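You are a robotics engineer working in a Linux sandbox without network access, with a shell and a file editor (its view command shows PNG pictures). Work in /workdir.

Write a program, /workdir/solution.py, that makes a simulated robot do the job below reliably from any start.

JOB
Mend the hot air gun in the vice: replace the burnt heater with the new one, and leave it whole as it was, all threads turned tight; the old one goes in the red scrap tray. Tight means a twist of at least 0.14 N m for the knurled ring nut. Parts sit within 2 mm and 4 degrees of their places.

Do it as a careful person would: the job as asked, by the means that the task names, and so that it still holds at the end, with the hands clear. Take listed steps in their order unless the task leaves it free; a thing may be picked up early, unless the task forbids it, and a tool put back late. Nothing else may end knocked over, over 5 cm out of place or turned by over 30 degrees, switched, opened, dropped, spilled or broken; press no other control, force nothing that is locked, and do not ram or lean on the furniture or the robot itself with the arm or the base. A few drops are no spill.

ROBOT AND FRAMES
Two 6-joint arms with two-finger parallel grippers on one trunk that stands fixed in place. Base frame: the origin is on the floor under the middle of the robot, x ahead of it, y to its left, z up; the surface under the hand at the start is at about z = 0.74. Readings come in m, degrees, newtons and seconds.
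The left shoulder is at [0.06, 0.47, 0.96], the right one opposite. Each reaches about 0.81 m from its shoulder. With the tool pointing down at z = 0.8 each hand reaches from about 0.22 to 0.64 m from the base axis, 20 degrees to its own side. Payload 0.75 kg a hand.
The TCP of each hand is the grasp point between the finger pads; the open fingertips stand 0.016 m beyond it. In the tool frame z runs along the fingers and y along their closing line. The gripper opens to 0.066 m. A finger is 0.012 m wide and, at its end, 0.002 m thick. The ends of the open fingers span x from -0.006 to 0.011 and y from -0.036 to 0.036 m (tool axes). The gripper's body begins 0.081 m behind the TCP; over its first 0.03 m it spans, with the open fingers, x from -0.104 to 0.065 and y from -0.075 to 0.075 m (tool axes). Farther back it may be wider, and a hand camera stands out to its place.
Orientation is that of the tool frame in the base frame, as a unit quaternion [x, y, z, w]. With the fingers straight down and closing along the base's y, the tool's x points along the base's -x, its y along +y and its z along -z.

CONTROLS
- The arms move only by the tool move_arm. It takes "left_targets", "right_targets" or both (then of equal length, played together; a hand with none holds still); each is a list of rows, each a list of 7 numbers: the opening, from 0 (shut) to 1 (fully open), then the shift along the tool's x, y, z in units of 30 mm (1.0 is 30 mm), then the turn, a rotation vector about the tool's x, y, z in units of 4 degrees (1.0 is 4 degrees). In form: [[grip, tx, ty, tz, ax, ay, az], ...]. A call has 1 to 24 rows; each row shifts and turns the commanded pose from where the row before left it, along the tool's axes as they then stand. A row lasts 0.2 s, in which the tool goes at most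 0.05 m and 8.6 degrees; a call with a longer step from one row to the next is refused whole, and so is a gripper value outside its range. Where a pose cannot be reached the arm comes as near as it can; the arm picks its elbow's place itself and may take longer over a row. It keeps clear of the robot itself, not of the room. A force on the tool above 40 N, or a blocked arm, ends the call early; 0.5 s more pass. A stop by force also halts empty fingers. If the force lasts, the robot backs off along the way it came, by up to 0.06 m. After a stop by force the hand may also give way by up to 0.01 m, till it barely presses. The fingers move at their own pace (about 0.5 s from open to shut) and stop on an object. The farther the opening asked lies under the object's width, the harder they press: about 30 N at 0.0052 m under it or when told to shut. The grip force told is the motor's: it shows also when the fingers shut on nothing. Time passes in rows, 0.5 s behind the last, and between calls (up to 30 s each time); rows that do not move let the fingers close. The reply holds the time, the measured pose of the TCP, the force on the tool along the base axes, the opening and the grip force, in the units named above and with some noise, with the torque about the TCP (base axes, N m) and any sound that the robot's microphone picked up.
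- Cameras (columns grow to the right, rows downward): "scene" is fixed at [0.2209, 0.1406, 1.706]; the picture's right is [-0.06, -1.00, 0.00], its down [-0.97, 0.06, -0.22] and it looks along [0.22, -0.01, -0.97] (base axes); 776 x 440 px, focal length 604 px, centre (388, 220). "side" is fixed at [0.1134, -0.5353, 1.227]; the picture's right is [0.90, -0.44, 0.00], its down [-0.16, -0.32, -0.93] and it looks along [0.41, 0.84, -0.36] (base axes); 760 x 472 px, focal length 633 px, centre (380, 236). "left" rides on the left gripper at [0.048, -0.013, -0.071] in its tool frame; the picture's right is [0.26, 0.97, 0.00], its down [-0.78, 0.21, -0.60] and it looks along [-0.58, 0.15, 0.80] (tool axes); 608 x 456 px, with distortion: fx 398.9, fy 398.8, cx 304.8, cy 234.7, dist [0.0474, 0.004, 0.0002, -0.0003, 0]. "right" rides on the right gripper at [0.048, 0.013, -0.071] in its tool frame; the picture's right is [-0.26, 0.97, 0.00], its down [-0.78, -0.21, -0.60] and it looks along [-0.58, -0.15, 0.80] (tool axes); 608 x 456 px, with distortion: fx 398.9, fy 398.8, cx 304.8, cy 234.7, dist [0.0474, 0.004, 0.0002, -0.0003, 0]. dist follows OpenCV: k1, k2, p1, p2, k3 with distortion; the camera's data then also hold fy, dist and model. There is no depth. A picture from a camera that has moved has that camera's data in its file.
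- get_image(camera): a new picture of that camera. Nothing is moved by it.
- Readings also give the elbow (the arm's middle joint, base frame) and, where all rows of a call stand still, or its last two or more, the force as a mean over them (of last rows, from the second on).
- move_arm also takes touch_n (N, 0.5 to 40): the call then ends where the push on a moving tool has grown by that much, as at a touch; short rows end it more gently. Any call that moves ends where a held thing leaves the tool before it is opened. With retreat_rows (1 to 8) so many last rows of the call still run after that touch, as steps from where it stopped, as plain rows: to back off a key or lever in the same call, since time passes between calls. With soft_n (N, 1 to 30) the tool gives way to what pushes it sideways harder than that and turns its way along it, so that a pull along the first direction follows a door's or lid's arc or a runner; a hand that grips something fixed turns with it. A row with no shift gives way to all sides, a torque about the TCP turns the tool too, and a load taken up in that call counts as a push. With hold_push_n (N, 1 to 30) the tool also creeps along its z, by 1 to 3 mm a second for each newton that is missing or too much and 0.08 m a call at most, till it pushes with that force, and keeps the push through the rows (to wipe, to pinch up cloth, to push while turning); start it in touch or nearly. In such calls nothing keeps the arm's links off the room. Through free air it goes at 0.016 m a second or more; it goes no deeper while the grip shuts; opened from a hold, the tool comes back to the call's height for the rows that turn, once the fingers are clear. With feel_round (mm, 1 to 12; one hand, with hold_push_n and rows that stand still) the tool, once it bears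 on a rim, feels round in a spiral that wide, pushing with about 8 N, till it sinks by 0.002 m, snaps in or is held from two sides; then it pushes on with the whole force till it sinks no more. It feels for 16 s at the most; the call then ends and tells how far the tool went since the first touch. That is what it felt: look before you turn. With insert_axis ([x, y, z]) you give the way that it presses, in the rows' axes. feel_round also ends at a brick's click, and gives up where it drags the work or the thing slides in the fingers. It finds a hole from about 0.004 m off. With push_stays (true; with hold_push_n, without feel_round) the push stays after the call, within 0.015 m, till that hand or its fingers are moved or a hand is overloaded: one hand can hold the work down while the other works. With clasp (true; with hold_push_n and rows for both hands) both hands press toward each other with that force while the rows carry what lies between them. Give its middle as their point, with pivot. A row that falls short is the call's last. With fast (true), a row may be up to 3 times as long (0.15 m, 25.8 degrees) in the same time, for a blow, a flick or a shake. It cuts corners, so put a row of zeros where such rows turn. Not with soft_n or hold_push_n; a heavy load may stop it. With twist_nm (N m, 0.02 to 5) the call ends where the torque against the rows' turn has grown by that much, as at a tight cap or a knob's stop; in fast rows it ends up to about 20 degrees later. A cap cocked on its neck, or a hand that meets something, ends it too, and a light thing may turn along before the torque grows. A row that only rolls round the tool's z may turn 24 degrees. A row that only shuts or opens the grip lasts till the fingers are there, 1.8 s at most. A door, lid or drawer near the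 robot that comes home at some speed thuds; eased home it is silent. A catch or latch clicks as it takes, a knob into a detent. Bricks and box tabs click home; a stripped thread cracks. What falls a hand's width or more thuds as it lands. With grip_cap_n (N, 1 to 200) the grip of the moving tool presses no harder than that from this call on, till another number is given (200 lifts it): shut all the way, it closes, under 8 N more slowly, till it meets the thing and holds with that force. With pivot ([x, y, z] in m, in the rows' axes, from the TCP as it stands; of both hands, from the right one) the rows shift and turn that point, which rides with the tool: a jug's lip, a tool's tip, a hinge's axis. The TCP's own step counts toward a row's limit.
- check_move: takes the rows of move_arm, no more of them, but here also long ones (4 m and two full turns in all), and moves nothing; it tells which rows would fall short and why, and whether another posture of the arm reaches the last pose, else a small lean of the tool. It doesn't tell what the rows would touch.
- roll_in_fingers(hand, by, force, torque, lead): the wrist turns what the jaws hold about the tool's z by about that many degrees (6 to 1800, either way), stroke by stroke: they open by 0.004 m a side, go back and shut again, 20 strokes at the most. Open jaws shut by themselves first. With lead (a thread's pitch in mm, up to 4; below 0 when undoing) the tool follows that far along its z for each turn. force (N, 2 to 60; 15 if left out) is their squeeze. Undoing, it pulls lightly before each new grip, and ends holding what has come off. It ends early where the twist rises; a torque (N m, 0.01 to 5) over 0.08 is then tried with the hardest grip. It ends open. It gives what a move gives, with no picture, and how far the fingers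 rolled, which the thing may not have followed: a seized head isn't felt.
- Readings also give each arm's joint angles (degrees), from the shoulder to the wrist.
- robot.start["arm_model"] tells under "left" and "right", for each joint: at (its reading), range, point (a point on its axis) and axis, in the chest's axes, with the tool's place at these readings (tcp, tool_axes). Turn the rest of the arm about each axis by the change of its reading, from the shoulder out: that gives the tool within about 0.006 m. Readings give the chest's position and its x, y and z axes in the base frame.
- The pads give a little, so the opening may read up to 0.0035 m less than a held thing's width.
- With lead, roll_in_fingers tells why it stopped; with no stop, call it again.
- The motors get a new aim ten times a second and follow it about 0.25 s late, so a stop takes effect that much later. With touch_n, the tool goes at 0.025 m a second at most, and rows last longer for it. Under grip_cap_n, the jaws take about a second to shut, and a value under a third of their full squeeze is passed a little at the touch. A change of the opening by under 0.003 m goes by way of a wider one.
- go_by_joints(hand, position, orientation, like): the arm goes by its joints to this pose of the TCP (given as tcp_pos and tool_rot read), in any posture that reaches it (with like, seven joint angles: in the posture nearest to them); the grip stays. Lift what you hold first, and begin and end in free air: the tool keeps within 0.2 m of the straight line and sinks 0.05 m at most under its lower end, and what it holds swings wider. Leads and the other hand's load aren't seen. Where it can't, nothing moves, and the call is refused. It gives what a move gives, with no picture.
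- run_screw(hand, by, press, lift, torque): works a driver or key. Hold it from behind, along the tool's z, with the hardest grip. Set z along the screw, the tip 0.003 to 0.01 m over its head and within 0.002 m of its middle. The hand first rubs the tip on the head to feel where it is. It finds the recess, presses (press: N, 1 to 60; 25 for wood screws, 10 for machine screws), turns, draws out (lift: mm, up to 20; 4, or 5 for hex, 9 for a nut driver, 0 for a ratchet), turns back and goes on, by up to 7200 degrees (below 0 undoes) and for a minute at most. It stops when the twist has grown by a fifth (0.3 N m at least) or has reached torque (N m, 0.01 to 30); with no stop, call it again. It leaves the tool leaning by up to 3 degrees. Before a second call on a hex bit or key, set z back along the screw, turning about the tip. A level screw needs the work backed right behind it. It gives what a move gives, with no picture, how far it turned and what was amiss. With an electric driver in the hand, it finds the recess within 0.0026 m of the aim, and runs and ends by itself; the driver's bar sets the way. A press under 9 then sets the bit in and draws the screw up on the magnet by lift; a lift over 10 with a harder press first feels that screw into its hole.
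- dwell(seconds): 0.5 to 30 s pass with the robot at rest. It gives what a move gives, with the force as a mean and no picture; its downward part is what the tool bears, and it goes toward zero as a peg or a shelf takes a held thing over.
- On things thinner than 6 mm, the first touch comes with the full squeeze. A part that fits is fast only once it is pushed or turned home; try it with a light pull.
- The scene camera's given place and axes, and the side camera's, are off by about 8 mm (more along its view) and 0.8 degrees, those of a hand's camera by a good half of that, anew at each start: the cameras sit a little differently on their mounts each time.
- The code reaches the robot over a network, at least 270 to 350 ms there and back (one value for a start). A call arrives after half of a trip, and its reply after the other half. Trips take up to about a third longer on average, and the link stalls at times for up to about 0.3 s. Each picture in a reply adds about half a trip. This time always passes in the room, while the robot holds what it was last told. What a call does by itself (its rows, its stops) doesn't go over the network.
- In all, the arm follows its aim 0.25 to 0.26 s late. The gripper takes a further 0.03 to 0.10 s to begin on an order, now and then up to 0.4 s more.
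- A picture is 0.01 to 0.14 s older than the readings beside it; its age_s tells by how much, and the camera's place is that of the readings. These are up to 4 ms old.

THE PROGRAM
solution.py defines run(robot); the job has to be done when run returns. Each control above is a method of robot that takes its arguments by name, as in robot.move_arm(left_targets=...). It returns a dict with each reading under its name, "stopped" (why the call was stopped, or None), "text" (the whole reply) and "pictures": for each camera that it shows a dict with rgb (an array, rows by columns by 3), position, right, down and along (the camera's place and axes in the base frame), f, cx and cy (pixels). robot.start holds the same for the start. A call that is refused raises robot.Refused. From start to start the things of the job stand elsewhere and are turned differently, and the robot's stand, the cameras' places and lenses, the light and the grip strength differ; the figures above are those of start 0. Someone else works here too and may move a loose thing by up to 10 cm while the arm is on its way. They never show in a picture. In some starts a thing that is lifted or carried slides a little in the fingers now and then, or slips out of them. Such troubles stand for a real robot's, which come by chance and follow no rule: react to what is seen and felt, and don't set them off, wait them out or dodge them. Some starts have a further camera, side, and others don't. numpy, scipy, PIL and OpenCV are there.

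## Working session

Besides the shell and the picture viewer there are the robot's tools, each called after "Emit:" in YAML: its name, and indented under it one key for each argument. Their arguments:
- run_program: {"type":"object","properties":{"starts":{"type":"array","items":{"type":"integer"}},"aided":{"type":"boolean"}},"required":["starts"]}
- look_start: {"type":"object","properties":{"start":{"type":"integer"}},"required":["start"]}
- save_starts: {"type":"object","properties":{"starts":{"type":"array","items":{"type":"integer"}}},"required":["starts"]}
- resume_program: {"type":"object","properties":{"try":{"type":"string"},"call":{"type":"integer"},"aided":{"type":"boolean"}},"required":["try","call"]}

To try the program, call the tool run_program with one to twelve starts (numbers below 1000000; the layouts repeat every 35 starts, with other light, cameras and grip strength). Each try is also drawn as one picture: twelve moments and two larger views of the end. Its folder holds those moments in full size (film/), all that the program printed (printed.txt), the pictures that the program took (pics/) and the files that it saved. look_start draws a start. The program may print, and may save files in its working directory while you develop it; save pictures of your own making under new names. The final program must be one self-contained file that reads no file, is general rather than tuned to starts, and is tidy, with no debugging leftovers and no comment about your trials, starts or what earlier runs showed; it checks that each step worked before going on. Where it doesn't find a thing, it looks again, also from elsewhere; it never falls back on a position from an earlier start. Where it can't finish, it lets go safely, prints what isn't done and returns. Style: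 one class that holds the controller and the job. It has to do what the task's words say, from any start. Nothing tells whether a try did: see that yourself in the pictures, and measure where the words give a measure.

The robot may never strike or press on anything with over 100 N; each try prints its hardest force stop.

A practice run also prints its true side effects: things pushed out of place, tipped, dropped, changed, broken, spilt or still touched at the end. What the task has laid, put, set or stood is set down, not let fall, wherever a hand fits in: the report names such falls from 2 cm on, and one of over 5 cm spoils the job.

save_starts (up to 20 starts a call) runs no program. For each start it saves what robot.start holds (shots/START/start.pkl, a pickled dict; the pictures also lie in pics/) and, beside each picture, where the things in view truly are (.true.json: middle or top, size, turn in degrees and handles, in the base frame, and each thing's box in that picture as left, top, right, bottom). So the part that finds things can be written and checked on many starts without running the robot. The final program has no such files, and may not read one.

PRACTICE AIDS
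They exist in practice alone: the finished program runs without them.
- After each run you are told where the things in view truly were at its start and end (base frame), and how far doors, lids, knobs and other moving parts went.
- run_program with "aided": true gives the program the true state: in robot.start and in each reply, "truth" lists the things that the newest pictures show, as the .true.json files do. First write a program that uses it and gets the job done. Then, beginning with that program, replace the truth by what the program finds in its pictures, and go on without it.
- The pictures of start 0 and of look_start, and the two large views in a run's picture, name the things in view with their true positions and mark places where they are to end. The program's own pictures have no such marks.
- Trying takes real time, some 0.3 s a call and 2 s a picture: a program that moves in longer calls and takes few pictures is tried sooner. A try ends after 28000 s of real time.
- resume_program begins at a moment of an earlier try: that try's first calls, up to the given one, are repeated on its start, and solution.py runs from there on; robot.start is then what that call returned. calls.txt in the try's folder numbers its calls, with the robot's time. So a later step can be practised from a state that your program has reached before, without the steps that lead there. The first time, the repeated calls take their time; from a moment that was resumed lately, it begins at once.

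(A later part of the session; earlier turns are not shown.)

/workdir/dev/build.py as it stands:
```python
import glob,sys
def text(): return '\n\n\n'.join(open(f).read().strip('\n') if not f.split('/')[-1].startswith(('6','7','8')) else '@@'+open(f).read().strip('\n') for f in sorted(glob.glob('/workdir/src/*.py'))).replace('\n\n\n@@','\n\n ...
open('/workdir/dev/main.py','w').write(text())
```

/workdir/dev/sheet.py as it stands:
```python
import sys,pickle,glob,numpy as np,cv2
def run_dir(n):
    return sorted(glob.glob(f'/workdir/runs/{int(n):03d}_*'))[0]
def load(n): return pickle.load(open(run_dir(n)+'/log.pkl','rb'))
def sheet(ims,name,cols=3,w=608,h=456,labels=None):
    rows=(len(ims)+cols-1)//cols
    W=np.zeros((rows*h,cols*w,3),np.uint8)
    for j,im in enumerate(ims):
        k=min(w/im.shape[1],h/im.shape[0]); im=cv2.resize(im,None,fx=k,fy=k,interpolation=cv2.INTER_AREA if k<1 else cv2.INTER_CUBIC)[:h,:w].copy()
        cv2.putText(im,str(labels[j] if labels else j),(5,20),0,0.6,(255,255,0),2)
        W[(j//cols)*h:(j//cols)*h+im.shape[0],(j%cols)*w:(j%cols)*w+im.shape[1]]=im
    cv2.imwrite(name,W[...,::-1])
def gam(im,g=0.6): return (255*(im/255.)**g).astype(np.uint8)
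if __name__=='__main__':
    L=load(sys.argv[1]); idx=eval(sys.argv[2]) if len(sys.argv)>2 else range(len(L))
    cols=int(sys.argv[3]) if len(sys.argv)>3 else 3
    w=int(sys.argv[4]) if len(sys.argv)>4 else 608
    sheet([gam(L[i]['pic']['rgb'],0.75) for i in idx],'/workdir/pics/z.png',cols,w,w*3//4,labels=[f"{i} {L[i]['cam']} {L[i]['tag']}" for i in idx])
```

```bash
cd /workdir; cat src/00*.py 2>/dev/null; cat src/10_math.py src/20_mesh.py src/30_models.py src/40_vision.py
```

```text
"""Replaces the heater of a hot air gun that stands in a vice, with the left hand and its camera."""
from types import SimpleNamespace as Record

import cv2
import numpy as np
from scipy.spatial.transform import Rotation

MM, DEG = 1e-3, np.pi / 180
TABLE = 0.74
UP = np.array([0.0, 0.0, 1.0])


# ---------------------------------------------------------------- poses

def pose(position=(0, 0, 0), rotation=None):
    T = np.eye(4)
    T[:3, 3] = position
    if rotation is not None:
        T[:3, :3] = rotation
    return T


def spin(vector):
    return cv2.Rodrigues(np.asarray(vector, float))[0]


def unspin(R):
    return Rotation.from_matrix(R).as_rotvec()


def turn(axis, degrees):
    return spin(np.eye(3)["xyz".index(axis)] * degrees * DEG)


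def step(v):
    """Pose from a shift and a rotation vector."""
    return pose(v[:3], spin(v[3:6]))


def unstep(T):
    return np.r_[T[:3, 3], unspin(T[:3, :3])]


def inv(T):
    return pose(-T[:3, :3].T @ T[:3, 3], T[:3, :3].T)


def apply(T, points):
    return np.asarray(points) @ T[:3, :3].T + T[:3, 3]


def unit(v):
    return v / np.maximum(np.linalg.norm(v, axis=-1, keepdims=True), 1e-12)


def moved(T, shift):
    return pose(T[:3, 3] + shift, T[:3, :3])


def wrap(degrees, period=360):
    return (degrees + period / 2) % period - period / 2


def bearing(v):
    return np.arctan2(v[1], v[0]) / DEG


def aligning(a, b):
    """The least rotation that takes direction a to direction b."""
    axis = np.cross(a, b)
    return spin(unit(axis) * np.arctan2(np.linalg.norm(axis), a @ b))


def facing(heading, tilt=0):
    """Tool axes with the fingers down, then swung by tilt toward the heading; the camera trails."""
    return turn("z", heading) @ turn("y", -tilt) @ np.diag([-1.0, 1.0, -1.0])


# ---------------------------------------------------------------- arm geometry

def make_arm(start, side):
    model, used = start["arm_model"][side], [0, 1, 3, 4, 5, 6]
    chest = pose(start["chest position"], np.array(start["chest axes"]).T)
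    tool = pose(model["tcp"], Rotation.from_matrix(np.array(model["tool_axes"]).T).as_matrix())
    return Record(side=side, used=used, zero=np.radians(model["at"])[used], limits=np.radians(model["range"])[used],
                  axes=unit(np.array(model["axis"])[used] @ chest[:3, :3].T),
                  points=apply(chest, np.array(model["point"])[used]), tool=chest @ tool)


def forward(arm, q):
    """The tool's pose at joint angles q, and its rates for each joint."""
    T, axes, points = np.eye(4), [], []
    for axis, point, angle in zip(arm.axes, arm.points, q - arm.zero):
        axes.append(T[:3, :3] @ axis)
        points.append(apply(T, point))
        R = spin(axis * angle)
        T = T @ pose(point - R @ point, R)
    T = T @ arm.tool
    return T, np.c_[np.cross(axes, T[:3, 3] - np.array(points)), axes].T


def backward(arm, target, q):
    """Joint angles near q that reach the target, or None."""
    for _ in range(25):
        T, rates = forward(arm, q)
        error = np.r_[target[:3, 3] - T[:3, 3], unspin(target[:3, :3] @ T[:3, :3].T)]
        if abs(error).max() < 1e-5:
            return q
        change = np.linalg.solve(rates.T @ rates + 1e-6 * np.eye(6), rates.T @ error)
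        q = q + change / max(1, abs(change[:5]).max() / 0.4)
    return None
# ---------------------------------------------------------------- shapes

def loft(rings, marks=(), hide=(), solid=True):
    """Mesh through convex rings (mm). Rings in marks always show, those in hide never."""
    rings = np.asarray(rings, float) / 1000
    m, k = rings.shape[:2]
    nxt = np.roll(rings, -1, 1)
    side = unit(np.cross(nxt[1:] - rings[:-1], rings[1:] - nxt[:-1]))
    cap = unit(np.cross(rings[0], nxt[0]).sum(0))
    normals = np.concatenate([np.tile(-cap, (1, k, 1)), side, np.tile(cap, (1, k, 1))])
    n1 = np.concatenate([normals[:-1], np.roll(side, 1, 1)]).reshape(-1, 3)
    n2 = np.concatenate([normals[1:], side]).reshape(-1, 3)
    ring = np.repeat(np.r_[np.arange(m), np.full(m - 1, -1)], k)
    convex = np.r_[(np.cross(normals[:-1], normals[1:]) * (nxt - rings)).sum(-1).ravel() < 1e-9,
                   np.ones((m - 1) * k, bool)]
    sharp = ((n1 * n2).sum(1) < 0.5) & convex | np.isin(ring, marks)
    keep = ~np.isin(ring, hide)
    blocks = []
    for i in range(m - 1 if solid else 0):
        lo, hi = rings[i, 0] @ cap, rings[i + 1, 0] @ cap
        if hi - lo > 1e-3:
            n = side[i, ::max(1, k // 20)]
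            d = (n * rings[i, ::max(1, k // 20)]).sum(1)
            blocks.append(np.r_[np.c_[n, d - 4e-4], [[*cap, hi], [*-cap, -lo]]])
    return Record(a=np.concatenate([rings, rings[:-1]]).reshape(-1, 3)[keep],
                  b=np.concatenate([nxt, rings[1:]]).reshape(-1, 3)[keep],
                  n1=n1[keep], n2=n2[keep], sharp=sharp[keep], blocks=blocks)


def lathe(profile, at=(0, 0, 0), rotation=np.eye(3), sides=40, **options):
    """Turned part from (radius, height) pairs in mm."""
    t = np.arange(sides) * 2 * np.pi / sides
    rings = [np.c_[r * np.cos(t), r * np.sin(t), np.full(sides, z)] for r, z in profile]
    return loft(np.array(rings) @ rotation.T + at, **options)


def slab(x, y, z, radius, **options):
    """Block over the given ranges in mm, its upright edges rounded."""
    outline = []
    for i, (cx, cy) in enumerate([(x[1] - radius, y[1] - radius), (x[0] + radius, y[1] - radius),
                                  (x[0] + radius, y[0] + radius), (x[1] - radius, y[0] + radius)]):
        t = (i + np.linspace(0, 1, 5 if radius > 0.5 else 2)) * np.pi / 2
        outline += list(np.c_[cx + radius * np.cos(t), cy + radius * np.sin(t)])
    return loft([np.c_[outline, np.full(len(outline), h)] for h in z], **options)


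def join(*meshes):
    fields = {key: np.concatenate([getattr(m, key) for m in meshes]) for key in ("a", "b", "n1", "n2", "sharp")}
    return Record(blocks=[block for m in meshes for block in m.blocks], **fields)
def vice_shape():
    across = turn("x", 90)
    screws = [lathe([(4.2, 11.39), (4.2, 11.4), (1.8, 12.1)], (x, y, 0), sides=16, marks=(1, 2), hide=(0,), solid=False)
              for x in (-26, 26) for y in (-50, 50)]
    jaws = [slab((-22, 22), y, (9.6, 55.4), 3, hide=(0,)) for y in ((18.7, 36.5), (-36.5, -18.7))]
    return join(slab((-38, 38), (-62, 62), (0, 9.6), 8), *screws, *jaws,
                lathe([(10.8, 60.3), (10.8, 67.9)], (0, 0, 36), across, sides=24),
                lathe([(3.8, 36.5), (3.8, 60.3)], (0, 0, 36), across, sides=24, hide=(0, 1)),
                lathe([(15.2, 18), (16.8, 93), (18.1, 96), (18.1, 96.8), (13.8, 96.81), (13.8, 105.5)],
                      hide=(0, 1, 4, 5)),
                lathe([(13.8, 105.5), (13.8, 111), (11.65, 111.01)], hide=(0,), marks=(2,), solid=False),
                slab((-7.5, 7.5), (-8.5, 8.5), (105.9, 106), 3, hide=(0,)),
                slab((-3.2, 3.2), (-6.2, 6.2), (105.9, 106), 0.05, hide=(0,)))


def heater_shape():
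    holes = [lathe([(1.28, 66.39), (1.28, 66.4)], (4 * np.sin(a), 4 * np.cos(a), 0), sides=10, hide=(0,), solid=False)
             for a in np.arange(6) * np.pi / 3]
    return join(slab((-2.6, 2.6), (-5.6, 5.6), (0, 8.3), 0.05, hide=(1,)), *holes,
                lathe([(9, 8.3), (9, 17.3), (8.55, 17.31), (8.55, 62.7), (7.55, 62.71), (7.55, 66)],
                      marks=(1,), hide=(2, 4)))


def stand_shape():
    return join(slab((-85, 85), (-25, 25), (0, 5.7), 6),
                *[slab((x - 13, x + 13), (-15, 15), (5.7, 16.6), 3, marks=(0,)) for x in (0, 60)],
                slab((56.8, 63.2), (-6.2, 6.2), (16.5, 16.6), 0.05, hide=(0,)),
                lathe([(8, 5.7), (8, 25)], (-60, 0, 0), sides=24))


def tray_shape():
    return join(slab((-50, 50), (-65, 65), (0, 28), 8, solid=False), slab((-50, 50), (-65, 65), (0, 4), 8, hide=(0, 1)))


def finger_shape(side, sections):
    """A finger from (z, x from, x to, y at each of these on the inner face, y outside) sections."""
    rings = np.array([[(x1, side * y1, z), (x1, side * out, z), (x0, side * out, z), (x0, side * y0, z)]
                      for z, x0, x1, y0, y1, out in sections], float)
    mesh = loft(rings if side > 0 else rings[:, ::-1], hide=(0,))
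    mesh.sharp[:] = False
    return mesh


SHAPES = {
    "vice": vice_shape(), "stand": stand_shape(), "tray": tray_shape(), "old": heater_shape(), "new": heater_shape(),
    "nut": lathe([(17.9, 0), (17.9, 14.3), (11.55, 14.31)], marks=(2,)),
    "tube": lathe([(13.5, 2), (13.5, 3.5), (11.1, 3.51), (11.1, 63.6), (4.7, 75.6), (4.7, 86), (3.8, 86.01)],
                  marks=(6,), hide=(2, 4)),
    **{name: finger_shape(side, [(-14, -11.3, 15.1, 2.8, 0, 14.6), (16, -1, 9, 0, 0, 1.8)])
       for name, side in (("finger a", -1), ("finger b", 1))}}
FINGER_SHADOWS = {
    name: finger_shape(side, [(-62, -30, 40, 5, 5, 38), (-28, -18.5, 20, 2.3, 2.3, 23), (17.5, -2.5, 10.5, -1.2, -1.2, 3.3)])
    for name, side in (("finger a", -1), ("finger b", 1))}


def grid(xs, ys, z):
    return [(x, y, z) for x in xs for y in ys]


# Points on and around a thing (mm), and a test of the two colours seen there.
COLOURS = {
    "vice": (grid((-31, 31), (-40, -20, 0, 20, 40), 10), grid((-50, 50), (-40, -20, 0, 20, 40), 0),
             lambda on, around: 0.25 < on.sum() / around.sum() < 0.85),
    "stand": (grid((-40, -25, 25, 40), (-15, 0, 15), 6), grid((-60, -30, 0, 30, 60), (-35, 35), 0),
              lambda on, around: on.sum() > 1.1 * around.sum()),
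    "tray": (grid((-25, 0, 25), (-40, 0, 40), 4), grid((-65, 65), (-40, 0, 40), 0),
             lambda on, around: on[0] / on[1] > 1.4 * around[0] / around[1])}

# Balls (x, y, z, radius in mm) that cover each thing, and boxes that cover the gripper above its fingers.
BALLS = {name: np.array(balls) * MM for name, balls in {
    "vice": [(0, 0, 60, 20), (0, 0, 80, 20), (0, 0, 97, 19), (0, -28, 35, 30), (0, 28, 35, 30), (0, -62, 36, 14)],
    "tray": [(*point, 12) for point in grid((-46, 46), range(-60, 61, 20), 17) + grid((-23, 0, 23), (-61, 61), 17)],
    "stand": [(0, 0, 3, 22), (60, 0, 3, 22), (-60, 0, 15, 13)],
    "tube": [(0, 0, z, 13) for z in range(8, 66, 14)] + [(0, 0, 80, 7)],
    "nut": [(x, y, 7, 11) for x, y, _ in grid((-7, 7), (-7, 7), 0)],
    **dict.fromkeys(("old", "new"), [(0, 0, z, 10) for z in range(8, 60, 10)])}.items()}
GRIPPER = np.array([((-104, -75, -200), (65, 75, -81)), ((32, -30, -90), (64, 4, -55))]) * MM
# ---------------------------------------------------------------- pictures

def make_view(picture, camera=None):
    rgb = picture["rgb"].astype(np.float32)
    smooth = cv2.GaussianBlur(rgb, (0, 0), 0.9)
    grey = smooth.mean(2)
    gain = 100 / np.percentile(grey, 80)
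    red, green, blue = np.moveaxis(smooth, 2, 0)
    tones = (gain * np.dstack([grey, 1.2 * (red - blue), 1.8 * (green - (red + blue) / 2)])).astype(np.float32)
    tones[..., 1:] = cv2.GaussianBlur(tones[..., 1:], (0, 0), 0.7)
    axes = np.c_[picture["right"], picture["down"], picture["along"]]
    return Record(camera=camera, rgb=smooth, tones=tones, maps=edge_maps(tones), size=np.array(grey.shape[::-1]),
                  told=pose(picture["position"], Rotation.from_matrix(axes).as_matrix()),
                  f=np.array([picture["f"], picture.get("fy", picture["f"])]),
                  c=np.array([picture["cx"], picture["cy"]]), k=np.array(picture.get("dist", [0, 0]))[:2])


def project(view, points):
    """Pixels of points given in the camera's frame."""
    xy = points[..., :2] / np.maximum(points[..., 2:], 1e-3)
    r2 = np.minimum((xy ** 2).sum(-1, keepdims=True), 4)
    return xy * (1 + view.k[0] * r2 + view.k[1] * r2 ** 2) * view.f + view.c


def rays(view, pixels):
    bent = (np.asarray(pixels, float) - view.c) / view.f
    xy = bent
    for _ in range(4):
        r2 = (xy ** 2).sum(-1, keepdims=True)
        xy = bent / (1 + view.k[0] * r2 + view.k[1] * r2 ** 2)
    return np.concatenate([xy, np.ones_like(xy[..., :1])], -1)


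def hidden(points, scene):
    """Which points (camera frame) lie behind a block of the (mesh, pose) pairs."""
    out = np.zeros(len(points), bool)
    reach = 1 - 8e-4 / np.linalg.norm(points, axis=1)
    for mesh, T in scene:
        eye = inv(T)[:3, 3]
        lines = points @ T[:3, :3]
        for block in mesh.blocks:
            rate = lines @ block[:, :3].T
            t = (block[:, 3] - block[:, :3] @ eye) / np.where(abs(rate) < 1e-12, 1e-12, rate)
            enter = np.where(rate < 0, t, 0).max(1)
            leave = np.where(rate >= 0, t, np.inf).min(1)
            out |= (enter < leave) & (enter < reach)
    return out


def edge_points(view, mesh, T, scene, spacing=4.0):
    """Visible edge points of a mesh at T (camera frame), with their edges' directions."""
    to_eye = inv(T)[:3, 3] - mesh.a
    front1, front2 = (mesh.n1 * to_eye).sum(1) > 0, (mesh.n2 * to_eye).sum(1) > 0
    outline = front1 != front2
    a, b = apply(T, mesh.a), apply(T, mesh.b)
    index = np.flatnonzero((outline | front1 & mesh.sharp) & (a[:, 2] > 0.01) & (b[:, 2] > 0.01))
    length = np.minimum(np.linalg.norm(project(view, a[index]) - project(view, b[index]), axis=1), 900)
    ends = np.cumsum(length)
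    marks = np.arange(spacing / 2, ends[-1] if len(ends) else 0, spacing)
    j = np.searchsorted(ends, marks)
    edge, share = index[j], (1 - (ends[j] - marks) / length[j])[:, None]
    points = a[edge] + share * (b[edge] - a[edge])
    pixels = project(view, points)
    ok = ((pixels > 4) & (pixels < view.size - 5)).all(1)
    ok[ok] = ~hidden(points[ok], scene)
    edge, share = edge[ok], share[ok]
    return Record(at=mesh.a[edge] + share * (mesh.b[edge] - mesh.a[edge]), edge=edge, share=share,
                  along=unit(mesh.b[edge] - mesh.a[edge]), outline=outline[edge])


def edge_normals(view, marks, T):
    points = apply(T, marks.at)
    pixels = project(view, points)
    tangent = unit(project(view, points + 1e-4 * marks.along @ T[:3, :3].T) - pixels)
    return pixels, tangent[:, ::-1] * [1, -1]


def edge_offers(view, pixels, normals, reach, count=4):
    """The strongest steps in tone along each normal: their offsets and how clear they are."""
    offsets = np.arange(-reach - 2, reach + 3)
    profile = 0
    for side in (-1.3, 0, 1.3):
        grid = (pixels + side * normals[:, ::-1] * [1, -1])[:, None] + offsets[:, None] * normals[:, None]
        profile = profile + cv2.remap(view.tones, grid.astype(np.float32), None, cv2.INTER_LINEAR,
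                                      borderMode=cv2.BORDER_REPLICATE) / 3
    slope = np.linalg.norm(profile[:, 2:] - profile[:, :-2], axis=2) / 2
    low, mid, high = slope[:, :-2], slope[:, 1:-1], slope[:, 2:]
    where = offsets[2:-2] + 0.5 * (high - low) / np.maximum(2 * mid - low - high, 1e-6)
    level = mid / (0.012 * profile[:, 2:-2, 0] + 0.9)
    clear = np.where((mid > low) & (mid >= high), level ** 3 / (1 + level ** 3) * (1 + 0.15 * np.log1p(level)), 0)
    best = np.argsort(-clear, axis=1)[:, :count]
    return np.take_along_axis(where, best, 1).clip(-99, 99), np.take_along_axis(clear, best, 1)


def choose_edges(where, clear, width):
    """Soft choice among the offers: an offset and a weight for each point."""
    weight = clear * np.exp(-0.5 * (where / width) ** 2)
    total = weight.sum(1)
    return (weight * where).sum(1) / (total + 1e-9), total / (total + 0.25)


def edge_rates(view, marks, T, normals):
    """Pixels along the normals for each unit of a step of the body in its own frame."""
    points = apply(T, marks.at)
    pixels = project(view, points)
    g = np.stack([((project(view, points + 1e-5 * T[:3, i]) - pixels) * normals).sum(1) / 1e-5 for i in range(3)], 1)
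    return np.c_[g, np.cross(marks.at, g)]


def edge_maps(tones):
    """For eight directions, how near each pixel lies to a clear edge that faces that way."""
    gx, gy = (cv2.Sobel(tones, cv2.CV_32F, *order, ksize=3) / 8 for order in ((1, 0), (0, 1)))
    xx, xy, yy = (gx * gx).sum(2), (gx * gy).sum(2), (gy * gy).sum(2)
    level = np.sqrt(xx + yy) / (0.02 * tones[..., 0] + 1.5)
    clear = level ** 3 / (1 + level ** 3)
    facing = np.arctan2(2 * xy, xx - yy)
    maps = []
    for i in range(8):
        m = clear * np.maximum(np.cos(facing - i * np.pi / 4), 0) ** 4
        maps.append(cv2.GaussianBlur(cv2.dilate(m.astype(np.float32), np.ones((3, 3))), (0, 0), 2.0)[::2, ::2])
    maps = np.array(maps)
    return maps - 0.7 * maps.mean(0)


def best_shifts(maps, pixels, normals, reach, count):
    """The shifts in the picture that lay the points best on edges, with their scores."""
    r = int(reach // 2)
    padded = np.pad(maps, ((0, 0), (r, r), (r, r)))
    bins = np.round(np.arctan2(normals[:, 1], normals[:, 0]) * 8 / np.pi).astype(int) % 8
    score = np.zeros((2 * r + 1, 2 * r + 1), np.float32)
    for (x, y), b in zip(np.round(pixels / 2).astype(int), bins):
        score += padded[b, y:y + 2 * r + 1, x:x + 2 * r + 1]
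    ys, xs = np.nonzero(score == cv2.dilate(score, np.ones((7, 7))))
    order = np.argsort(-score[ys, xs])[:count]
    return [(2.0 * np.array([xs[i] - r, ys[i] - r]), score[ys[i], xs[i]] / len(pixels)) for i in order]
```

```bash
cd /workdir; cat src/50_class.py src/60_estimate.py src/61_see.py
```

```text
# ---------------------------------------------------------------- the job

SLOTS = ["hand", "left", "scene", "vice", "tray", "stand", "tube", "nut", "old", "new", "finger a", "finger b"]

WORK_AREA = ((0.22, 0.64), (-0.22, 0.52))
FRICTION = np.radians([[0.17, 3.9, 0.45, 0.25, 0.45, 0.2], [0.17, 0.5, 0.55, 0.25, 0.25, 0.2]])
CREEP = np.array([0.8, 0.8, 1.5]) * MM

# Heights over the table, and sizes, in metres.
HEATER_SEAT, TUBE_SEAT, NUT_SEAT, NUT_FREE, STAND_SEAT = 0.099, 0.108, 0.1025, 0.1072, 0.0086
NUT_HEIGHT, PITCH = 0.0143, 0.0015
GRIP_HEIGHT = {"tube": 0.048, "old": 0.052, "new": 0.052}
WIDTH = {"tube": 0.021, "old": 0.0163, "new": 0.0163}
PAD = np.array([0.002, 0, 0.002])


class GiveUp(Exception):
    """A step could not be done."""


class HeaterSwap:
    """Controller and job. All poses live in one tree with a common covariance that pictures correct."""

    def __init__(self, robot):
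        self.robot = robot
        self.state = robot.start
        self.arms = {side: make_arm(robot.start, side) for side in ("left", "right")}
        self.aims = {side: arm.tool for side, arm in self.arms.items()}
        self.opening = 1.0
        self.held = None
        self.told = self.arms["left"].tool
        self.last_seen_from = None
        self.mount = inv(self.told) @ make_view(robot.start["pictures"]["left"]).told
        self.things = {}
        self.doubt = np.zeros((6 * len(SLOTS),) * 2)
        self.define("hand", None, np.eye(4), 5, 3.5)
        self.define("left", "hand", self.mount, (4, 4, 7), 0.5)
        self.define("scene", None, make_view(robot.start["pictures"]["scene"]).told, (6, 6, 12), 0.7)
    # ------------------------------------------------------------ knowing where things are

    @staticmethod
    def slot(name):
        return slice(6 * SLOTS.index(name), 6 * SLOTS.index(name) + 6)

    def define(self, name, parent, T, millimetres, degrees):
        """Sets a thing's pose in its parent's frame and, along its own axes, how unsure that is."""
        self.things[name] = Record(parent=parent, pose=T)
        self.doubt[self.slot(name)] = self.doubt[:, self.slot(name)] = 0
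        self.loosen(name, millimetres, degrees)

    def loosen(self, name, millimetres, degrees):
        spread = np.r_[np.ones(3) * millimetres * MM, np.ones(3) * degrees * DEG]
        self.doubt[self.slot(name), self.slot(name)] += np.diag(spread ** 2)

    def where(self, name, change=None):
        """True pose in the base frame. The hand's entry holds how far it lies from its reading."""
        if name is None:
            return np.eye(4)
        thing = self.things[name]
        T = thing.pose if change is None else thing.pose @ step(change[self.slot(name)])
        if name == "hand":
            return pose(self.told[:3, 3] + T[:3, 3], T[:3, :3] @ self.told[:3, :3])
        return self.where(thing.parent, change) @ T

    def accept(self, fit):
        for name, thing in self.things.items():
            thing.pose = thing.pose @ step(fit.change[self.slot(name)])
        self.doubt = fit.doubt

    def in_view(self, view, name, change=None):
        return inv(self.where(view.camera, change)) @ self.where(name, change)

    def outlines(self, view, names, change=None, spacing=4.0):
        """The edge points that each named thing should show."""
        solid = {name: SHAPES[name] for name in self.things if name in SHAPES and name not in FINGER_SHADOWS}
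        if view.camera == "left" and not FINGER_SHADOWS.keys() & names:
            solid.update(FINGER_SHADOWS)
        scene = [(shape, self.in_view(view, name, change)) for name, shape in solid.items()]
        marks = {name: edge_points(view, SHAPES[name], self.in_view(view, name, change), scene, spacing)
                 for name in names}
        return {name: points for name, points in marks.items() if len(points.at) >= 5}

    def fit(self, view, names, farthest=130):
        """The change of all poses that best lays the named things on the picture's edges, with its score."""
        marks = self.outlines(view, names, spacing=5.0)
        if sum(len(points.at) for points in marks.values()) < 15:
            return Record(score=0.0, scores={})
        values, vectors = np.linalg.eigh(self.doubt)
        root = vectors[:, values > 1e-12] * np.sqrt(values[values > 1e-12])
        poses = {name: self.in_view(view, name) for name in names}
        gains = {name: np.array([unstep(inv(T) @ self.in_view(view, name, 1e-3 * column)) for column in root.T]).T / 1e-3
                 for name, T in poses.items()}
        pixels, normals = map(np.concatenate, zip(*(edge_normals(view, marks[name], poses[name]) for name in marks)))
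        sway = np.array([np.concatenate([edge_rates(view, marks[name], poses[name], way) @ gains[name]
                                         for name in marks]).mean(0) for way in np.eye(2)])
        spread = sway @ sway.T + 0.5 * np.eye(2)
        reach = np.clip(3.5 * np.sqrt(np.linalg.eigvalsh(spread)[1]), 4, farthest)
        starts = [sway.T @ np.linalg.solve(spread, shift)
                  for shift, _ in best_shifts(view.maps, pixels, normals, reach, 1 + min(int(reach / 8), 4))]
        return max((self.refine(view, names, root, gains, start) for start in starts), key=lambda fit: fit.score)

    def refine(self, view, names, root, gains, start):
        """Draws the outlines onto nearby edges, ever more narrowly; start counts in standard deviations."""
        u = start
        for i, width in enumerate((5, 4, 3, 2.2, 1.6, 1.2, 1, 1, 1)):
            if i in (0, 3, 7):
                marks = self.outlines(view, names, root @ u)
            normal, pull, weights = np.eye(len(u)), -u, {}
            for name, points in marks.items():
                T = self.in_view(view, name, root @ u)
                pixels, normals = edge_normals(view, points, T)
                offsets, weights[name] = choose_edges(*edge_offers(view, pixels, normals, int(2.5 * width + 1)), width)
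                rates = edge_rates(view, points, T, normals) @ gains[name]
                weighted = rates.T * weights[name] / (2 * (1 + width) ** 2)
                normal, pull = normal + weighted @ rates, pull + weighted @ offsets
            u = u + np.linalg.solve(normal, pull)
        every = np.concatenate([np.zeros(8), *weights.values()])
        return Record(change=root @ u, doubt=root @ np.linalg.solve(normal, root.T), strain=u @ u,
                      score=every.mean() - 0.002 * u @ u, count=len(every) - 8,
                      scores={name: w.sum() / (len(w) + 4) for name, w in weights.items()})

    def candidates(self, view, name, stances, area):
        """Poses on the table at which a thing's outline matches the picture, best first."""
        eye, shape = self.where(view.camera), SHAPES[name]
        tile = 0.12 * (eye[2, 3] - TABLE)
        xs, ys = (np.linspace(low + tile / 2, high - tile / 2, int((high - low) / tile) + 1) for low, high in area)
        found = []
        for spot, stance in ((np.array([x, y, TABLE]), stance) for x in xs for y in ys for stance in stances):
            T = inv(eye) @ moved(stance, spot)
            origin = project(view, T[:3, 3])
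            if not ((origin > 0) & (origin < view.size)).all():
                continue
            marks = edge_points(view, shape, T, [(shape, T)], 5.0)
            if len(marks.at) < 15:
                continue
            reach = 0.7 * tile * view.f[0] / T[2, 3]
            for shift, score in best_shifts(view.maps, *edge_normals(view, marks, T), reach, 2):
                ray = eye[:3, :3] @ rays(view, origin + shift)
                position = eye[:3, 3] + ray * (TABLE + stance[2, 3] - eye[2, 3]) / ray[2]
                found.append((score, pose(position, stance[:3, :3])))
        chosen = []
        for _, T in sorted(found, key=lambda entry: -entry[0]):
            if len(chosen) < 6 and all(np.linalg.norm(T[:3, 3] - other[:3, 3]) > 0.02 for other in chosen):
                chosen.append(T)
        return chosen
    def picture(self, camera="left"):
        view = make_view(self.robot.get_image(camera=camera)["pictures"][camera], camera)
        if camera == "left":
            self.told = view.told @ inv(self.mount)
            q = self.joints()
            if self.last_seen_from is not None:
                way = np.linalg.norm((q - self.last_seen_from) * [1, 1, 1, 1, 1, 0.1])
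                self.loosen("hand", min(0.2 + 5 * way, 4), min(0.1 + 2 * way, 2))
            self.last_seen_from = q
            for name, side in (("finger a", -1), ("finger b", 1)):
                self.define(name, "hand", pose([0, side * self.gap() / 2, 0]), 0.15, 0.05)
        return view

    def see(self, view, *names, least=0.45):
        """Corrects the poses if the picture shows the named things about where they are expected."""
        fit = self.fit(view, names)
        if fit.score >= least:
            self.accept(fit)
        return fit.score >= least

    def colour(self, view, name, points, change=None):
        """Median colour at points (mm) of a thing."""
        pixels = project(view, apply(self.in_view(view, name, change), np.array(points) * MM))
        x, y = np.clip(np.round(pixels), 0, view.size - 1).astype(int).T
        return np.median(view.rgb[y, x], 0) + 1

    def search(self, view, name, area=WORK_AREA):
        """Looks all over the table for the vice, the stand or the tray, and sets its pose if it shows."""
        former, doubt, best = self.things.get(name), self.doubt.copy(), None
        inside, around, suits = COLOURS[name]
        for T in self.candidates(view, name, [pose(rotation=turn("z", yaw)) for yaw in range(0, 360, 10)], area):
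            self.define(name, None, T, (30, 30, 0.3), (0.1, 0.1, 6))
            fit = self.fit(view, [name], farthest=4)
            if fit.score > (best.score if best else 0.5) and suits(*(self.colour(view, name, points, fit.change)
                                                                     for points in (inside, around))):
                best, best.thing = fit, self.things[name]
        self.doubt = doubt
        del self.things[name]
        if best or former:
            self.things[name] = best.thing if best else former
        if best:
            self.accept(best)
        return best is not None
```

```bash
cd /workdir; cat src/70_move.py src/71_plan.py src/80_job.py
```

```text
    # ------------------------------------------------------------ moving

    def reading(self, side="left"):
        return pose(self.state[f"{side}_tcp_pos"], Rotation.from_quat(self.state[f"{side}_tool_rot"]).as_matrix())

    def joints(self, side="left"):
        arm = self.arms[side]
        coarse = np.radians(self.state[f"{side}_joint angles"])[arm.used]
        fine = backward(arm, self.reading(side), coarse)
        return coarse if fine is None else fine

    def gap(self):
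        return self.state["left_finger_gap"]

    def to_reading(self, T):
        """What the arm reads when the hand truly is at T."""
        error = self.things["hand"].pose
        return pose(T[:3, 3] - error[:3, 3], error[:3, :3].T @ T[:3, :3])

    def solve(self, target, side="left", bend=8):
        """Joint angles for a reading, with the elbow bent at least so many degrees, or None."""
        arm = self.arms[side]
        outward = bearing(target[:3, 3] - arm.points[0])
        q = backward(arm, target, np.radians([-outward, 25, 80, 0, 70, bearing(target[:3, 1]) - 90 - outward]))
        if q is None:
            return None
        q[5] = wrap(q[5] / DEG) * DEG
        inside = (q > arm.limits[:, 0] + 4 * DEG) & (q < arm.limits[:, 1] - 4 * DEG)
        return q if inside.all() and q[2] > bend * DEG else None

    def lead(self, q, way):
        """How far the aim must run ahead of each joint to drag it that way (-1 to 1) against friction."""
        arm = self.arms["left"]
        back, ahead = FRICTION.copy()
        back[1] *= np.linalg.norm((forward(arm, q)[0][:3, 3] - arm.points[0])[:2])
        return way * np.where(way < 0, back, ahead)

    def play(self, path, side="left", **options):
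        """Sends aims, one or more rows each. Returns whether the arm ran through them without a stop."""
        rows, opening = [], self.opening if side == "left" else 1.0
        for T in path:
            change = unstep(inv(self.aims[side]) @ T)
            roll_only = abs(change[:5]).max() < 1e-7
            n = int(max(np.linalg.norm(change[:3]) / 0.045, np.linalg.norm(change[3:]) / DEG / (23 if roll_only else 8))) + 1
            rows += [[opening, *(spin(-change[3:] * i / n) @ change[:3] / n / 0.03), *(change[3:] / n / DEG / 4)]
                     for i in range(n)]
            self.aims[side] = T
        for i in range(0, len(rows), 24):
            self.state = self.robot.move_arm(**{f"{side}_targets": np.round(rows[i:i + 24], 7).tolist()}, **options)
            self.told = self.reading()
            if self.state["stopped"]:
                self.aims[side] = self.reading(side)
                return False
        return True

    def drive(self, target, pace=0.03, side="left"):
        """Moves along a straight line to a reading, by pace metres a row."""
        arm, start, first = self.arms[side], self.reading(side), self.joints(side)
        last = self.solve(target, side)
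        if last is None:
            raise GiveUp("a pose is out of reach")
        shift = target[:3, 3] - start[:3, 3]
        n = int(max(np.linalg.norm(shift) / pace, abs(last - first).max() / (7 * DEG))) + 1
        path, before = [], first
        for share in np.linspace(0, 1, n + 1)[1:]:
            q = first + share * (last - first)
            straight = backward(arm, pose(start[:3, 3] + share * shift, forward(arm, q)[0][:3, :3]), q)
            q = q if straight is None else straight
            lead = self.lead(q, np.clip((q - before) * n / (0.15 * DEG), -1, 1)) if side == "left" else 0
            if not path:
                path.append(forward(arm, first + 0.8 * lead)[0])
            path.append(forward(arm, q + lead)[0])
            before = q
        return self.play(path + path[-1:] * 2 + [target], side)

    def settle(self, target, tolerance, rounds=10):
        """Lets the arm creep the last bit to a reading, led too gently for its joints to break loose."""
        summed = np.zeros(3)
        for i in range(rounds):
            off = target[:3, 3] - self.reading()[:3, 3]
            if np.linalg.norm(off) < tolerance:
                break
            summed += min(i, 1) * 0.15 * np.clip(off, -1.5 * MM, 1.5 * MM)
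            aim = moved(target, summed + np.clip(2 * off, -CREEP, CREEP))
            change = unstep(inv(self.aims["left"]) @ aim)
            if not self.play([self.aims["left"] @ step(change * min(k / 4, 1)) for k in range(1, 16)]):
                return False
        return True

    def go(self, T, tolerance=None, pace=0.03):
        """Takes the hand to a true pose."""
        target = self.to_reading(T)
        if tolerance and np.linalg.norm(unstep(inv(self.reading()) @ target) * [1, 1, 1, 0.1, 0.1, 0.1]) < 2.5 * MM:
            return self.settle(target, tolerance)
        return self.drive(target, pace) and (not tolerance or self.settle(target, tolerance))

    def set_gap(self, metres, **options):
        self.opening = min(metres / 0.066, 1.0)
        self.play([self.aims["left"]], **options)
    def obstacles(self, spare=()):
        return np.vstack([np.c_[apply(self.where(name), balls[:, :3]), balls[:, 3]] for name, balls in BALLS.items()
                          if name in self.things and name not in spare and not self.carried(name)])

    def carried(self, name):
        parent = self.things[name].parent
        return parent == "hand" or parent is not None and self.carried(parent)

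    def clearance(self, poses, spare=()):
        """Least room between the hand with its load, at any of these poses, and the table or a thing."""
        balls, half = self.obstacles(spare), self.gap() / 2
        boxes = np.r_[GRIPPER, [((-0.025, -half - 0.035, -0.081), (0.03, half + 0.035, -0.03)),
                                ((-0.012, -half - 0.012, -0.03), (0.015, half + 0.012, -0.005)),
                                ((-0.004, -half - 0.005, -0.005), (0.011, half + 0.005, 0.016))]]
        load = [(apply(inv(self.where("hand")) @ self.where(name), own[:, :3]), own[:, 3])
                for name, own in BALLS.items() if name in self.things and self.carried(name)]
        room = 1.0
        for T in poses:
            centres = apply(inv(T), balls[:, :3])[:, None]
            outside = np.linalg.norm(centres - np.clip(centres, boxes[:, 0], boxes[:, 1]), axis=2)
            lowest = T[2, 3] + (boxes * T[2, :3]).min(1).sum(1)
            room = min(room, (outside - balls[:, 3:]).min(), lowest.min() - TABLE)
            for points, radii in load:
                room = min(room, (np.linalg.norm(centres - points, axis=2) - radii - balls[:, 3:]).min())
        return room

    def outward(self, point):
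        return bearing(point - self.arms["left"].points[0])

    def reachable(self, T, bend=20):
        q = self.solve(self.to_reading(T), bend=bend)
        return q is not None and q[4] > 12 * DEG

    def drawn_in(self, T):
        """The pose, shifted toward the shoulder as far as it takes to reach it."""
        inward = -turn("z", self.outward(T[:3, 3]))[:, 0]
        tried = (moved(T, inward * distance) for distance in np.arange(0, 0.3, 0.01))
        return next((pose_ for pose_ in tried if self.solve(self.to_reading(pose_), bend=15) is not None), T)

    def travel(self, T, tolerance=None):
        """Goes to a pose in free air, over whatever stands between."""
        here = self.where("hand")
        wanted = min(0.02, 0.8 * self.clearance([here, T]))
        best, best_room = None, -1.0
        for level in np.r_[0, max(here[2, 3], T[2, 3]) + np.arange(0, 0.2, 0.02)]:
            stops = [self.drawn_in(moved(end, UP * (level - end[2, 3]))) for end in (here, T) if level > end[2, 3]] + [T]
            room = self.clearance([pose(a[:3, 3] + share * (b[:3, 3] - a[:3, 3]),
                                        a[:3, :3] @ spin(share * unspin(a[:3, :3].T @ b[:3, :3])))
                                   for a, b in zip([here] + stops, stops) for share in np.linspace(0.1, 1, 16)])
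            if room > best_room:
                best, best_room = stops, room
            if room >= wanted:
                break
        return all(self.go(stop, tolerance if stop is T else None) for stop in best)
    # ------------------------------------------------------------ finding the things

    def overview(self):
        self.travel(pose((0.3, 0.47, 1.0), facing(0)))
        return self.picture("scene")

    def vantage(self, point, distance, swing=0):
        """A hand pose from which its camera sees the point between the fingers, from that far."""
        R = facing(self.outward(point) + swing)
        eye = apply(self.mount, distance * unit(np.array([0.05, -0.1, 1])))
        return self.drawn_in(pose(point - R @ eye, R))

    def family(self, name):
        """The thing and all that sits on it."""
        return [name] + [member for child, thing in self.things.items() if thing.parent == name and child in BALLS
                         for member in self.family(child)]

    def survey(self):
        self.drive(pose((0.27, -0.35, 1.05), facing(0)), side="right")
        self.drive(pose((0.3, 0.47, 1.0), facing(0)))
        view = self.picture("scene")
        for name in ("vice", "stand", "tray"):
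            if not self.search(view, name):
                raise GiveUp(f"the {name} was not found")
        self.define("tube", "vice", pose((0, 0, TUBE_SEAT)), 0.4, 0.3)
        self.define("nut", "vice", pose((0, 0, NUT_SEAT)), (0.3, 0.3, 0.7), 0.3)
        self.define("new", "stand", pose((0, 0, STAND_SEAT)), 0.4, (0.5, 0.5, 2))
        self.travel(self.vantage(apply(self.where("vice"), (0, 0, 0.05)), 0.3))
        for gap in (0.014, 0.035, 0.066):
            self.set_gap(gap)
            view = self.picture()
            self.see(view, "finger a", "finger b")
        self.see(view, *self.family("vice"))
        self.see(view, "tray")
        self.travel(self.vantage(apply(self.where("vice"), (0, 0, 0.07)), 0.18))
        self.see(self.picture(), *self.family("vice"))

    # ------------------------------------------------------------ the ring nut

    def nut_pose(self, wrist=0):
        """Fingertips on the upper half of the nut, with the last joint at about that angle."""
        point = apply(self.where("nut"), (0, 0, NUT_HEIGHT + 0.0085))
        out = self.outward(point)
        for tilt in range(12):
            T = pose(point, facing(out, tilt) @ turn("z", -wrist))
            if self.solve(self.to_reading(T), bend=14) is not None:
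                return T
        raise GiveUp("the nut is out of reach")

    def roll(self, degrees, pace=20, **options):
        """Turns the hand about its own axis; above 0 is anticlockwise from above."""
        n = int(abs(degrees) / pace) + 1
        return self.play([self.aims["left"] @ pose(rotation=turn("z", -degrees * k / n)) for k in range(1, n + 1)],
                         **options)

    def wrist(self):
        return self.joints()[5] / DEG

    def reach_nut(self):
        T = self.nut_pose()
        before = self.drawn_in(moved(T, 0.05 * T[:3, 0] + 0.03 * UP))
        self.set_gap(0.066)
        self.travel(before)
        self.see(self.picture(), *self.family("vice"))
        self.go(moved(self.nut_pose(), 0.008 * UP), pace=0.01)
        self.see(self.picture(), *self.family("vice"))
        self.go(self.nut_pose(), 1 * MM, pace=0.005)
        self.see(self.picture(), *self.family("vice"))

    def pinch_nut(self, wrist, force):
        self.set_gap(0.05)
        self.roll(wrist - self.wrist())
        self.go(self.nut_pose(wrist), 1.5 * MM, pace=0.005)
        self.set_gap(0, grip_cap_n=force)
        if not 0.031 < self.gap() < 0.038:
            raise GiveUp("the fingers did not close on the nut")

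    def undo_nut(self):
        self.reach_nut()
        for stroke in range(8):
            self.pinch_nut(-160, 25)
            self.roll(320)
            nut = self.things["nut"]
            nut.pose[2, 3] = min(nut.pose[2, 3] + PITCH * 320 / 360, NUT_FREE)
            if nut.pose[2, 3] >= NUT_FREE and self.comes_up():
                break
        else:
            raise GiveUp("the nut did not come off its thread")
        self.set_gap(0.055)
        self.roll(-self.wrist())

    def comes_up(self):
        """Pulls lightly, notes whether the hand rose, and goes back."""
        start = self.reading()
        self.drive(moved(start, 0.008 * UP), pace=0.002)
        rise = self.reading()[2, 3] - start[2, 3]
        self.drive(start, pace=0.002)
        return rise > 0.005

    # ------------------------------------------------------------ taking and setting down

    def grip_pose(self, name, R):
        point = apply(self.where(name), (0, 0, GRIP_HEIGHT[name]))
        return pose(point - R @ PAD, R)

    def choose_grip(self, name, lift, also=lambda T: []):
        """The least tilted way to hold an upright thing that is in reach and leaves room."""
        out = self.outward(self.where(name)[:3, 3])
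        ways = sorted(((swing, tilt) for swing in range(-60, 61, 15) for tilt in range(0, 61, 5)),
                      key=lambda way: way[1] + abs(way[0]) / 4)
        for swing, tilt in ways:
            T = self.grip_pose(name, facing(out + swing, tilt))
            poses = [T, moved(T, lift * UP), moved(T, -0.04 * T[:3, 2])]
            if all(map(self.reachable, poses + also(T))) and self.clearance(poses, self.family(name)) > 0.012:
                return T[:3, :3]
        raise GiveUp(f"there is no way to reach the {name}")

    def root(self, name):
        parent = self.things[name].parent
        return name if parent is None else self.root(parent)

    def take(self, name, lift, also=lambda T: []):
        R = self.choose_grip(name, lift, also)
        self.set_gap(0.05)
        self.travel(self.drawn_in(moved(self.grip_pose(name, R), -0.05 * R[:, 2])))
        self.see(self.picture(), *self.family(self.root(name)))
        self.go(self.grip_pose(name, R), pace=0.01)
        self.see(self.picture(), *self.family(self.root(name)))
        self.go(self.grip_pose(name, R), 1 * MM, pace=0.004)
        self.set_gap(0, grip_cap_n=30)
        if not abs(self.gap() - WIDTH[name]) < 0.003:
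            raise GiveUp(f"the fingers did not close on the {name}")
        held = inv(self.where("hand")) @ self.where(name)
        held[1, 3] = 0
        self.define(name, "hand", held, 1.2, 2)
        self.held = name
        self.go(moved(self.where("hand"), lift * UP), pace=0.004)
        self.see(self.picture(), *self.family(name))

    def bringing(self, goal):
        """The hand's pose that brings the held thing to the goal."""
        return goal @ inv(self.things[self.held].pose)

    def upright(self, position, heading):
        """The held thing upright at a position, turned so that the hand has that heading."""
        R = self.where(self.held)[:3, :3]
        level = aligning(R[:, 2], UP)
        now = bearing(level @ self.where("hand")[:3, 1]) - 90
        return pose(position, turn("z", heading - now) @ level @ R)

    def release(self, parent=None, gap=0.045):
        name, T = self.held, self.where(self.held)
        self.set_gap(gap)
        self.held = None
        self.define(name, parent, inv(self.where(parent)) @ T, 1.5, 1.5)

    def park_tube(self):
        self.define("nut", "tube", inv(self.where("tube")) @ self.where("nut"), 0.5, 1)
        self.take("tube", 0.075)
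        self.define("old", "vice", pose((0, 0, HEATER_SEAT)), 0.5, (1, 1, 3))
        spot = apply(self.where("vice"), (-0.11, 0.13, 0))
        heading = self.outward(spot)
        self.travel(self.bringing(self.upright(spot + 0.03 * UP, heading)))
        self.see(self.picture(), *self.family("tube"))
        self.go(self.bringing(self.upright(spot - 0.002 * UP, heading)), pace=0.004)
        self.release()
        T = self.where("tube")
        self.define("tube", None, pose((*T[:2, 3], TABLE)), (2, 2, 0.3), 0.5)
        self.define("nut", "tube", np.eye(4), 0.4, 0.5)
        self.see(self.picture(), *self.family("tube"))
        self.go(moved(self.where("hand"), 0.07 * UP), pace=0.015)

    def scrap_old(self):
        self.take("old", 0.03)
        tray = self.where("tray")
        along = tray[:3, 1] * -np.sign(tray[1, 1])
        R = turn("z", bearing(along)) @ turn("y", -50) @ turn("z", -bearing(along))
        goal = self.upright(apply(tray, (0, 0, 0.007)) + 0.03 * along, bearing(along))
        goal[:3, :3] = R @ goal[:3, :3]
        self.travel(self.bringing(moved(goal, 0.05 * UP)))
        view = self.picture()
        self.see(view, "tray")
        self.see(view, "old")
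        self.go(self.bringing(goal), pace=0.006)
        self.picture()
        self.release(gap=0.035)
        del self.things["old"]
        self.go(moved(self.where("hand"), 0.06 * UP), pace=0.015)
        self.picture()

    def socket_pose(self, R, height=0.0):
        """Where the heater belongs, turned the way that is nearest to R."""
        seat = self.where("vice") @ pose((0, 0, HEATER_SEAT + height))
        return seat if seat[:3, 0] @ R[:, 0] > 0 else seat @ pose(rotation=turn("z", 180))

    def take_new(self):
        self.set_gap(0.066)
        self.travel(self.vantage(apply(self.where("stand"), (0, 0, 0.03)), 0.22))
        self.see(self.picture(), *self.family("stand"))
        start = self.where("new")
        self.take("new", 0.03, lambda T: [self.socket_pose(start[:3, :3], h) @ inv(start) @ T for h in (0, 0.04)])

    def hover_new(self):
        R = self.where("new")[:3, :3]
        self.travel(self.bringing(self.socket_pose(R, 0.04)))
        for height in (0.018, 0.011):
            view = self.picture()
            self.see(view, "new")
            self.see(view, "vice")
            self.go(self.bringing(self.socket_pose(R, height)), 0.5 * MM, pace=0.004)
        view = self.picture()
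        self.see(view, "new")
        self.see(view, "vice")

    STEPS = ("survey", "undo_nut", "park_tube", "scrap_old", "take_new", "hover_new")
```

```bash
cd /workdir; cat dev/debug.py dev/show.py
```

```text
import sys,os,pickle,time,traceback; sys.path.insert(0,'/workdir/dev')
from main import *
np.set_printoptions(suppress=True,precision=1,linewidth=200)
SC=np.r_[[1000]*3,[1/DEG]*3]
TN={'tube':'steel heater tube','nut':'knurled ring nut','new':'new heater','old':'burnt heater','stand':'heater stand','tray':'red scrap tray'}
MID={'tube':.043,'nut':.0075,'new':.033,'old':.033,'stand':.013,'tray':.014}
def fmt(v): return '['+' '.join(f'{x:.1f}' for x in v)+']'
class Proxy:
    def __init__(s,r,owner): s._r=r; s._o=owner; s.start=r.start; s.Refused=getattr(r,'Refused',Exception)
    def __getattr__(s,n):
        f=getattr(s._r,n)
        def g(**k):
            r=f(**k); o=s._o; o.n+=1
            if n=='get_image': o.raw=r['pictures'][k['camera']]; o.truth={t['name']:t for t in r.get('truth') or []}; o.npic+=1
            else:
                e=[l for l in r['text'].split('\n') if l and not l.startswith(('right','chest','left','clock'))]
                if r['stopped'] or e: o.log('  !!',r['stopped'],e)
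            return r
        return g
class Dbg(HeaterSwap):
    def __init__(s,robot):
        s.n=0; s.npic=0; s.truth={}; s.f=open('log.txt','w'); s.im=None
        s.robot=Proxy(robot,s)
        if 'arm_model' in robot.start and robot.start.get('clock',1)==0: super().__init__(s.robot)
    def log(s,*a): print(s.n,*a,file=s.f,flush=True)
    def snap(s): return {k:v for k,v in s.__dict__.items() if k not in('robot','f','raw','im','state')}|{'state':{k:v for k,v in s.state.items() if k not in('pictures','truth')}}
    def check(s,name): pickle.dump(s.snap(),open(f'ck_{name}.pkl','wb')); s.log('=====',name,'t',s.state['clock'])
    def restore(s,path): s.__dict__.update(pickle.load(open(path,'rb')))
    def picture(s,camera='left'):
        v=super().picture(camera); os.makedirs('v',exist_ok=True)
        pickle.dump((s.snap(),s.raw,camera),open(f'v/{s.n}.pkl','wb'))
        s.im=(255*(s.raw['rgb']/255.)**0.7).astype(np.uint8); s.tag=s.n; cv2.imwrite(f'v/{s.n}.jpg',s.im[...,::-1]); return v
    def draw(s,view,names,change=None,bad=False):
        for n,m in s.outlines(view,names,change).items():
            px,nn=edge_normals(view,m,s.in_view(view,n,change)); d,w=choose_edges(*edge_offers(view,px,nn,3),1.2)
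            for p,ww in zip(np.round(px).astype(int),w): s.im[p[1]:p[1]+2,p[0]:p[0]+2]=(255,0,0) if bad else (0,255,0) if ww>.4 else (255,0,255)
        cv2.imwrite(f'v/{s.tag}.jpg',s.im[...,::-1])
    def fit(s,view,names,**k):
        s.lastfit=f=super().fit(view,names,**k); return f
    def terr(s,names):
        o=[]
        for n in names:
            t=s.truth.get(TN.get(n))
            if t and 'centre' in t:
                T=s.where(n); o.append(f"{n}{fmt((apply(T,(0,0,MID[n]))-t['centre'])*1000)}"+(f"y{wrap(bearing(T[:3,0])-90-t['yaw'],180):.0f}" if n in('new','old','stand','tray') else '')+f" t{np.degrees(np.arccos(min(1,T[2,2]))):.1f}/{t['tilt']}")
        return ' '.join(o)
    def see(s,view,*names,**k):
        ok=super().see(view,*names,**k); f=s.lastfit
        s.draw(view,names,None if ok else getattr(f,'change',None),not ok)
        s.log('see','OK' if ok else 'FAIL',f'{f.score:.2f} n{getattr(f,"count",0)} s{getattr(f,"strain",0):.0f}',' '.join(f'{n}:{v:.2f}' for n,v in f.scores.items()),
              'M'+fmt(unstep(inv(s.mount)@s.things['left'].pose)*SC) if 'finger a' in names else 'E'+fmt(unstep(s.things['hand'].pose)*SC),s.terr(names),
              'H'+fmt(unstep(pose(rotation=np.diag([-1.,1,-1]))@s.things[s.held].pose)[:3]*1000) if s.held in names else '')
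        del s.lastfit; return ok
    def search(s,view,name,*a,**k):
        ok=super().search(view,name,*a,**k); s.log('search',name,ok,fmt(s.where(name)[:3,3]*1000) if ok else '',s.terr([name]) if ok else '')
        if ok: s.draw(view,[name])
        return ok
    def go(s,T,tolerance=None,*a,**k):
        t=s.state['clock']; r=super().go(T,tolerance,*a,**k); H=s.where('hand')
        s.log('  go',fmt(T[:3,3]*1000),f'h{bearing(T[:3,1])-90:.0f} t{np.degrees(np.arccos(min(1,-T[2,2]))):.0f} err',fmt((H[:3,3]-T[:3,3])*1000),f'{np.linalg.norm(unspin(H[:3,:3].T@T[:3,:3]))/DEG:.1f}',f"{s.state['clock']-t:.0f}s F",fmt(s.state['left_wrist_force']),'' if r else 'STOP'); return r
    def set_gap(s,m,**k):
        r=super().set_gap(m,**k)
        if m==0: s.log('  grip',s.gap(),s.state['left_grasp_force'])
        return r
def play(robot,resume=None,steps=None,cls=Dbg):
    J=cls(robot); todo=list(J.STEPS)
    if resume:
        import glob
        J.restore(glob.glob(f'/workdir/runs/{resume[0]}/ck_{resume[1]}.pkl')[0]); todo=todo[todo.index(resume[1]):] if resume[1] in todo else []
    try:
        for name in steps or todo:
            if callable(name): name(J)
            else: J.check(name); getattr(J,name)()
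        J.check('end')
    except Exception: J.log(traceback.format_exc()); print(traceback.format_exc()[-600:])
    return J
import sys,glob,cv2; sys.path.insert(0,'/workdir/dev')
from sheet import sheet
d=sorted(glob.glob(f'/workdir/runs/{sys.argv[1]}*'))[0]; have=sorted(int(f.split('/')[-1][:-4]) for f in glob.glob(d+'/v/*.jpg'))
idx=[]
for a in sys.argv[2].split(','):
    lo,hi=(a.split('-')*2)[:2]; idx+=[i for i in have if int(lo)<=i<=int(hi)]
cols=int(sys.argv[3]) if len(sys.argv)>3 else 3; w=int(sys.argv[4]) if len(sys.argv)>4 else 500
sheet([cv2.imread(f'{d}/v/{i}.jpg')[...,::-1] for i in idx],'/workdir/pics/z.png',cols,w,w*3//4,labels=idx)
```

```bash
cd /workdir; python3 dev/build.py; python3 -c "
import sys; sys.path.insert(0,'dev'); import debug"; cat dev/sheet.py
```

```text
import sys,pickle,glob,numpy as np,cv2
def run_dir(n):
    return sorted(glob.glob(f'/workdir/runs/{int(n):03d}_*'))[0]
def load(n): return pickle.load(open(run_dir(n)+'/log.pkl','rb'))
def sheet(ims,name,cols=3,w=608,h=456,labels=None):
    rows=(len(ims)+cols-1)//cols
    W=np.zeros((rows*h,cols*w,3),np.uint8)
    for j,im in enumerate(ims):
        k=min(w/im.shape[1],h/im.shape[0]); im=cv2.resize(im,None,fx=k,fy=k,interpolation=cv2.INTER_AREA if k<1 else cv2.INTER_CUBIC)[:h,:w].copy()
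        cv2.putText(im,str(labels[j] if labels else j),(5,20),0,0.6,(255,255,0),2)
        W[(j//cols)*h:(j//cols)*h+im.shape[0],(j%cols)*w:(j%cols)*w+im.shape[1]]=im
    cv2.imwrite(name,W[...,::-1])
def gam(im,g=0.6): return (255*(im/255.)**g).astype(np.uint8)
if __name__=='__main__':
    L=load(sys.argv[1]); idx=eval(sys.argv[2]) if len(sys.argv)>2 else range(len(L))
    cols=int(sys.argv[3]) if len(sys.argv)>3 else 3
    w=int(sys.argv[4]) if len(sys.argv)>4 else 608
    sheet([gam(L[i]['pic']['rgb'],0.75) for i in idx],'/workdir/pics/z.png',cols,w,w*3//4,labels=[f"{i} {L[i]['cam']} {L[i]['tag']}" for i in idx])
```

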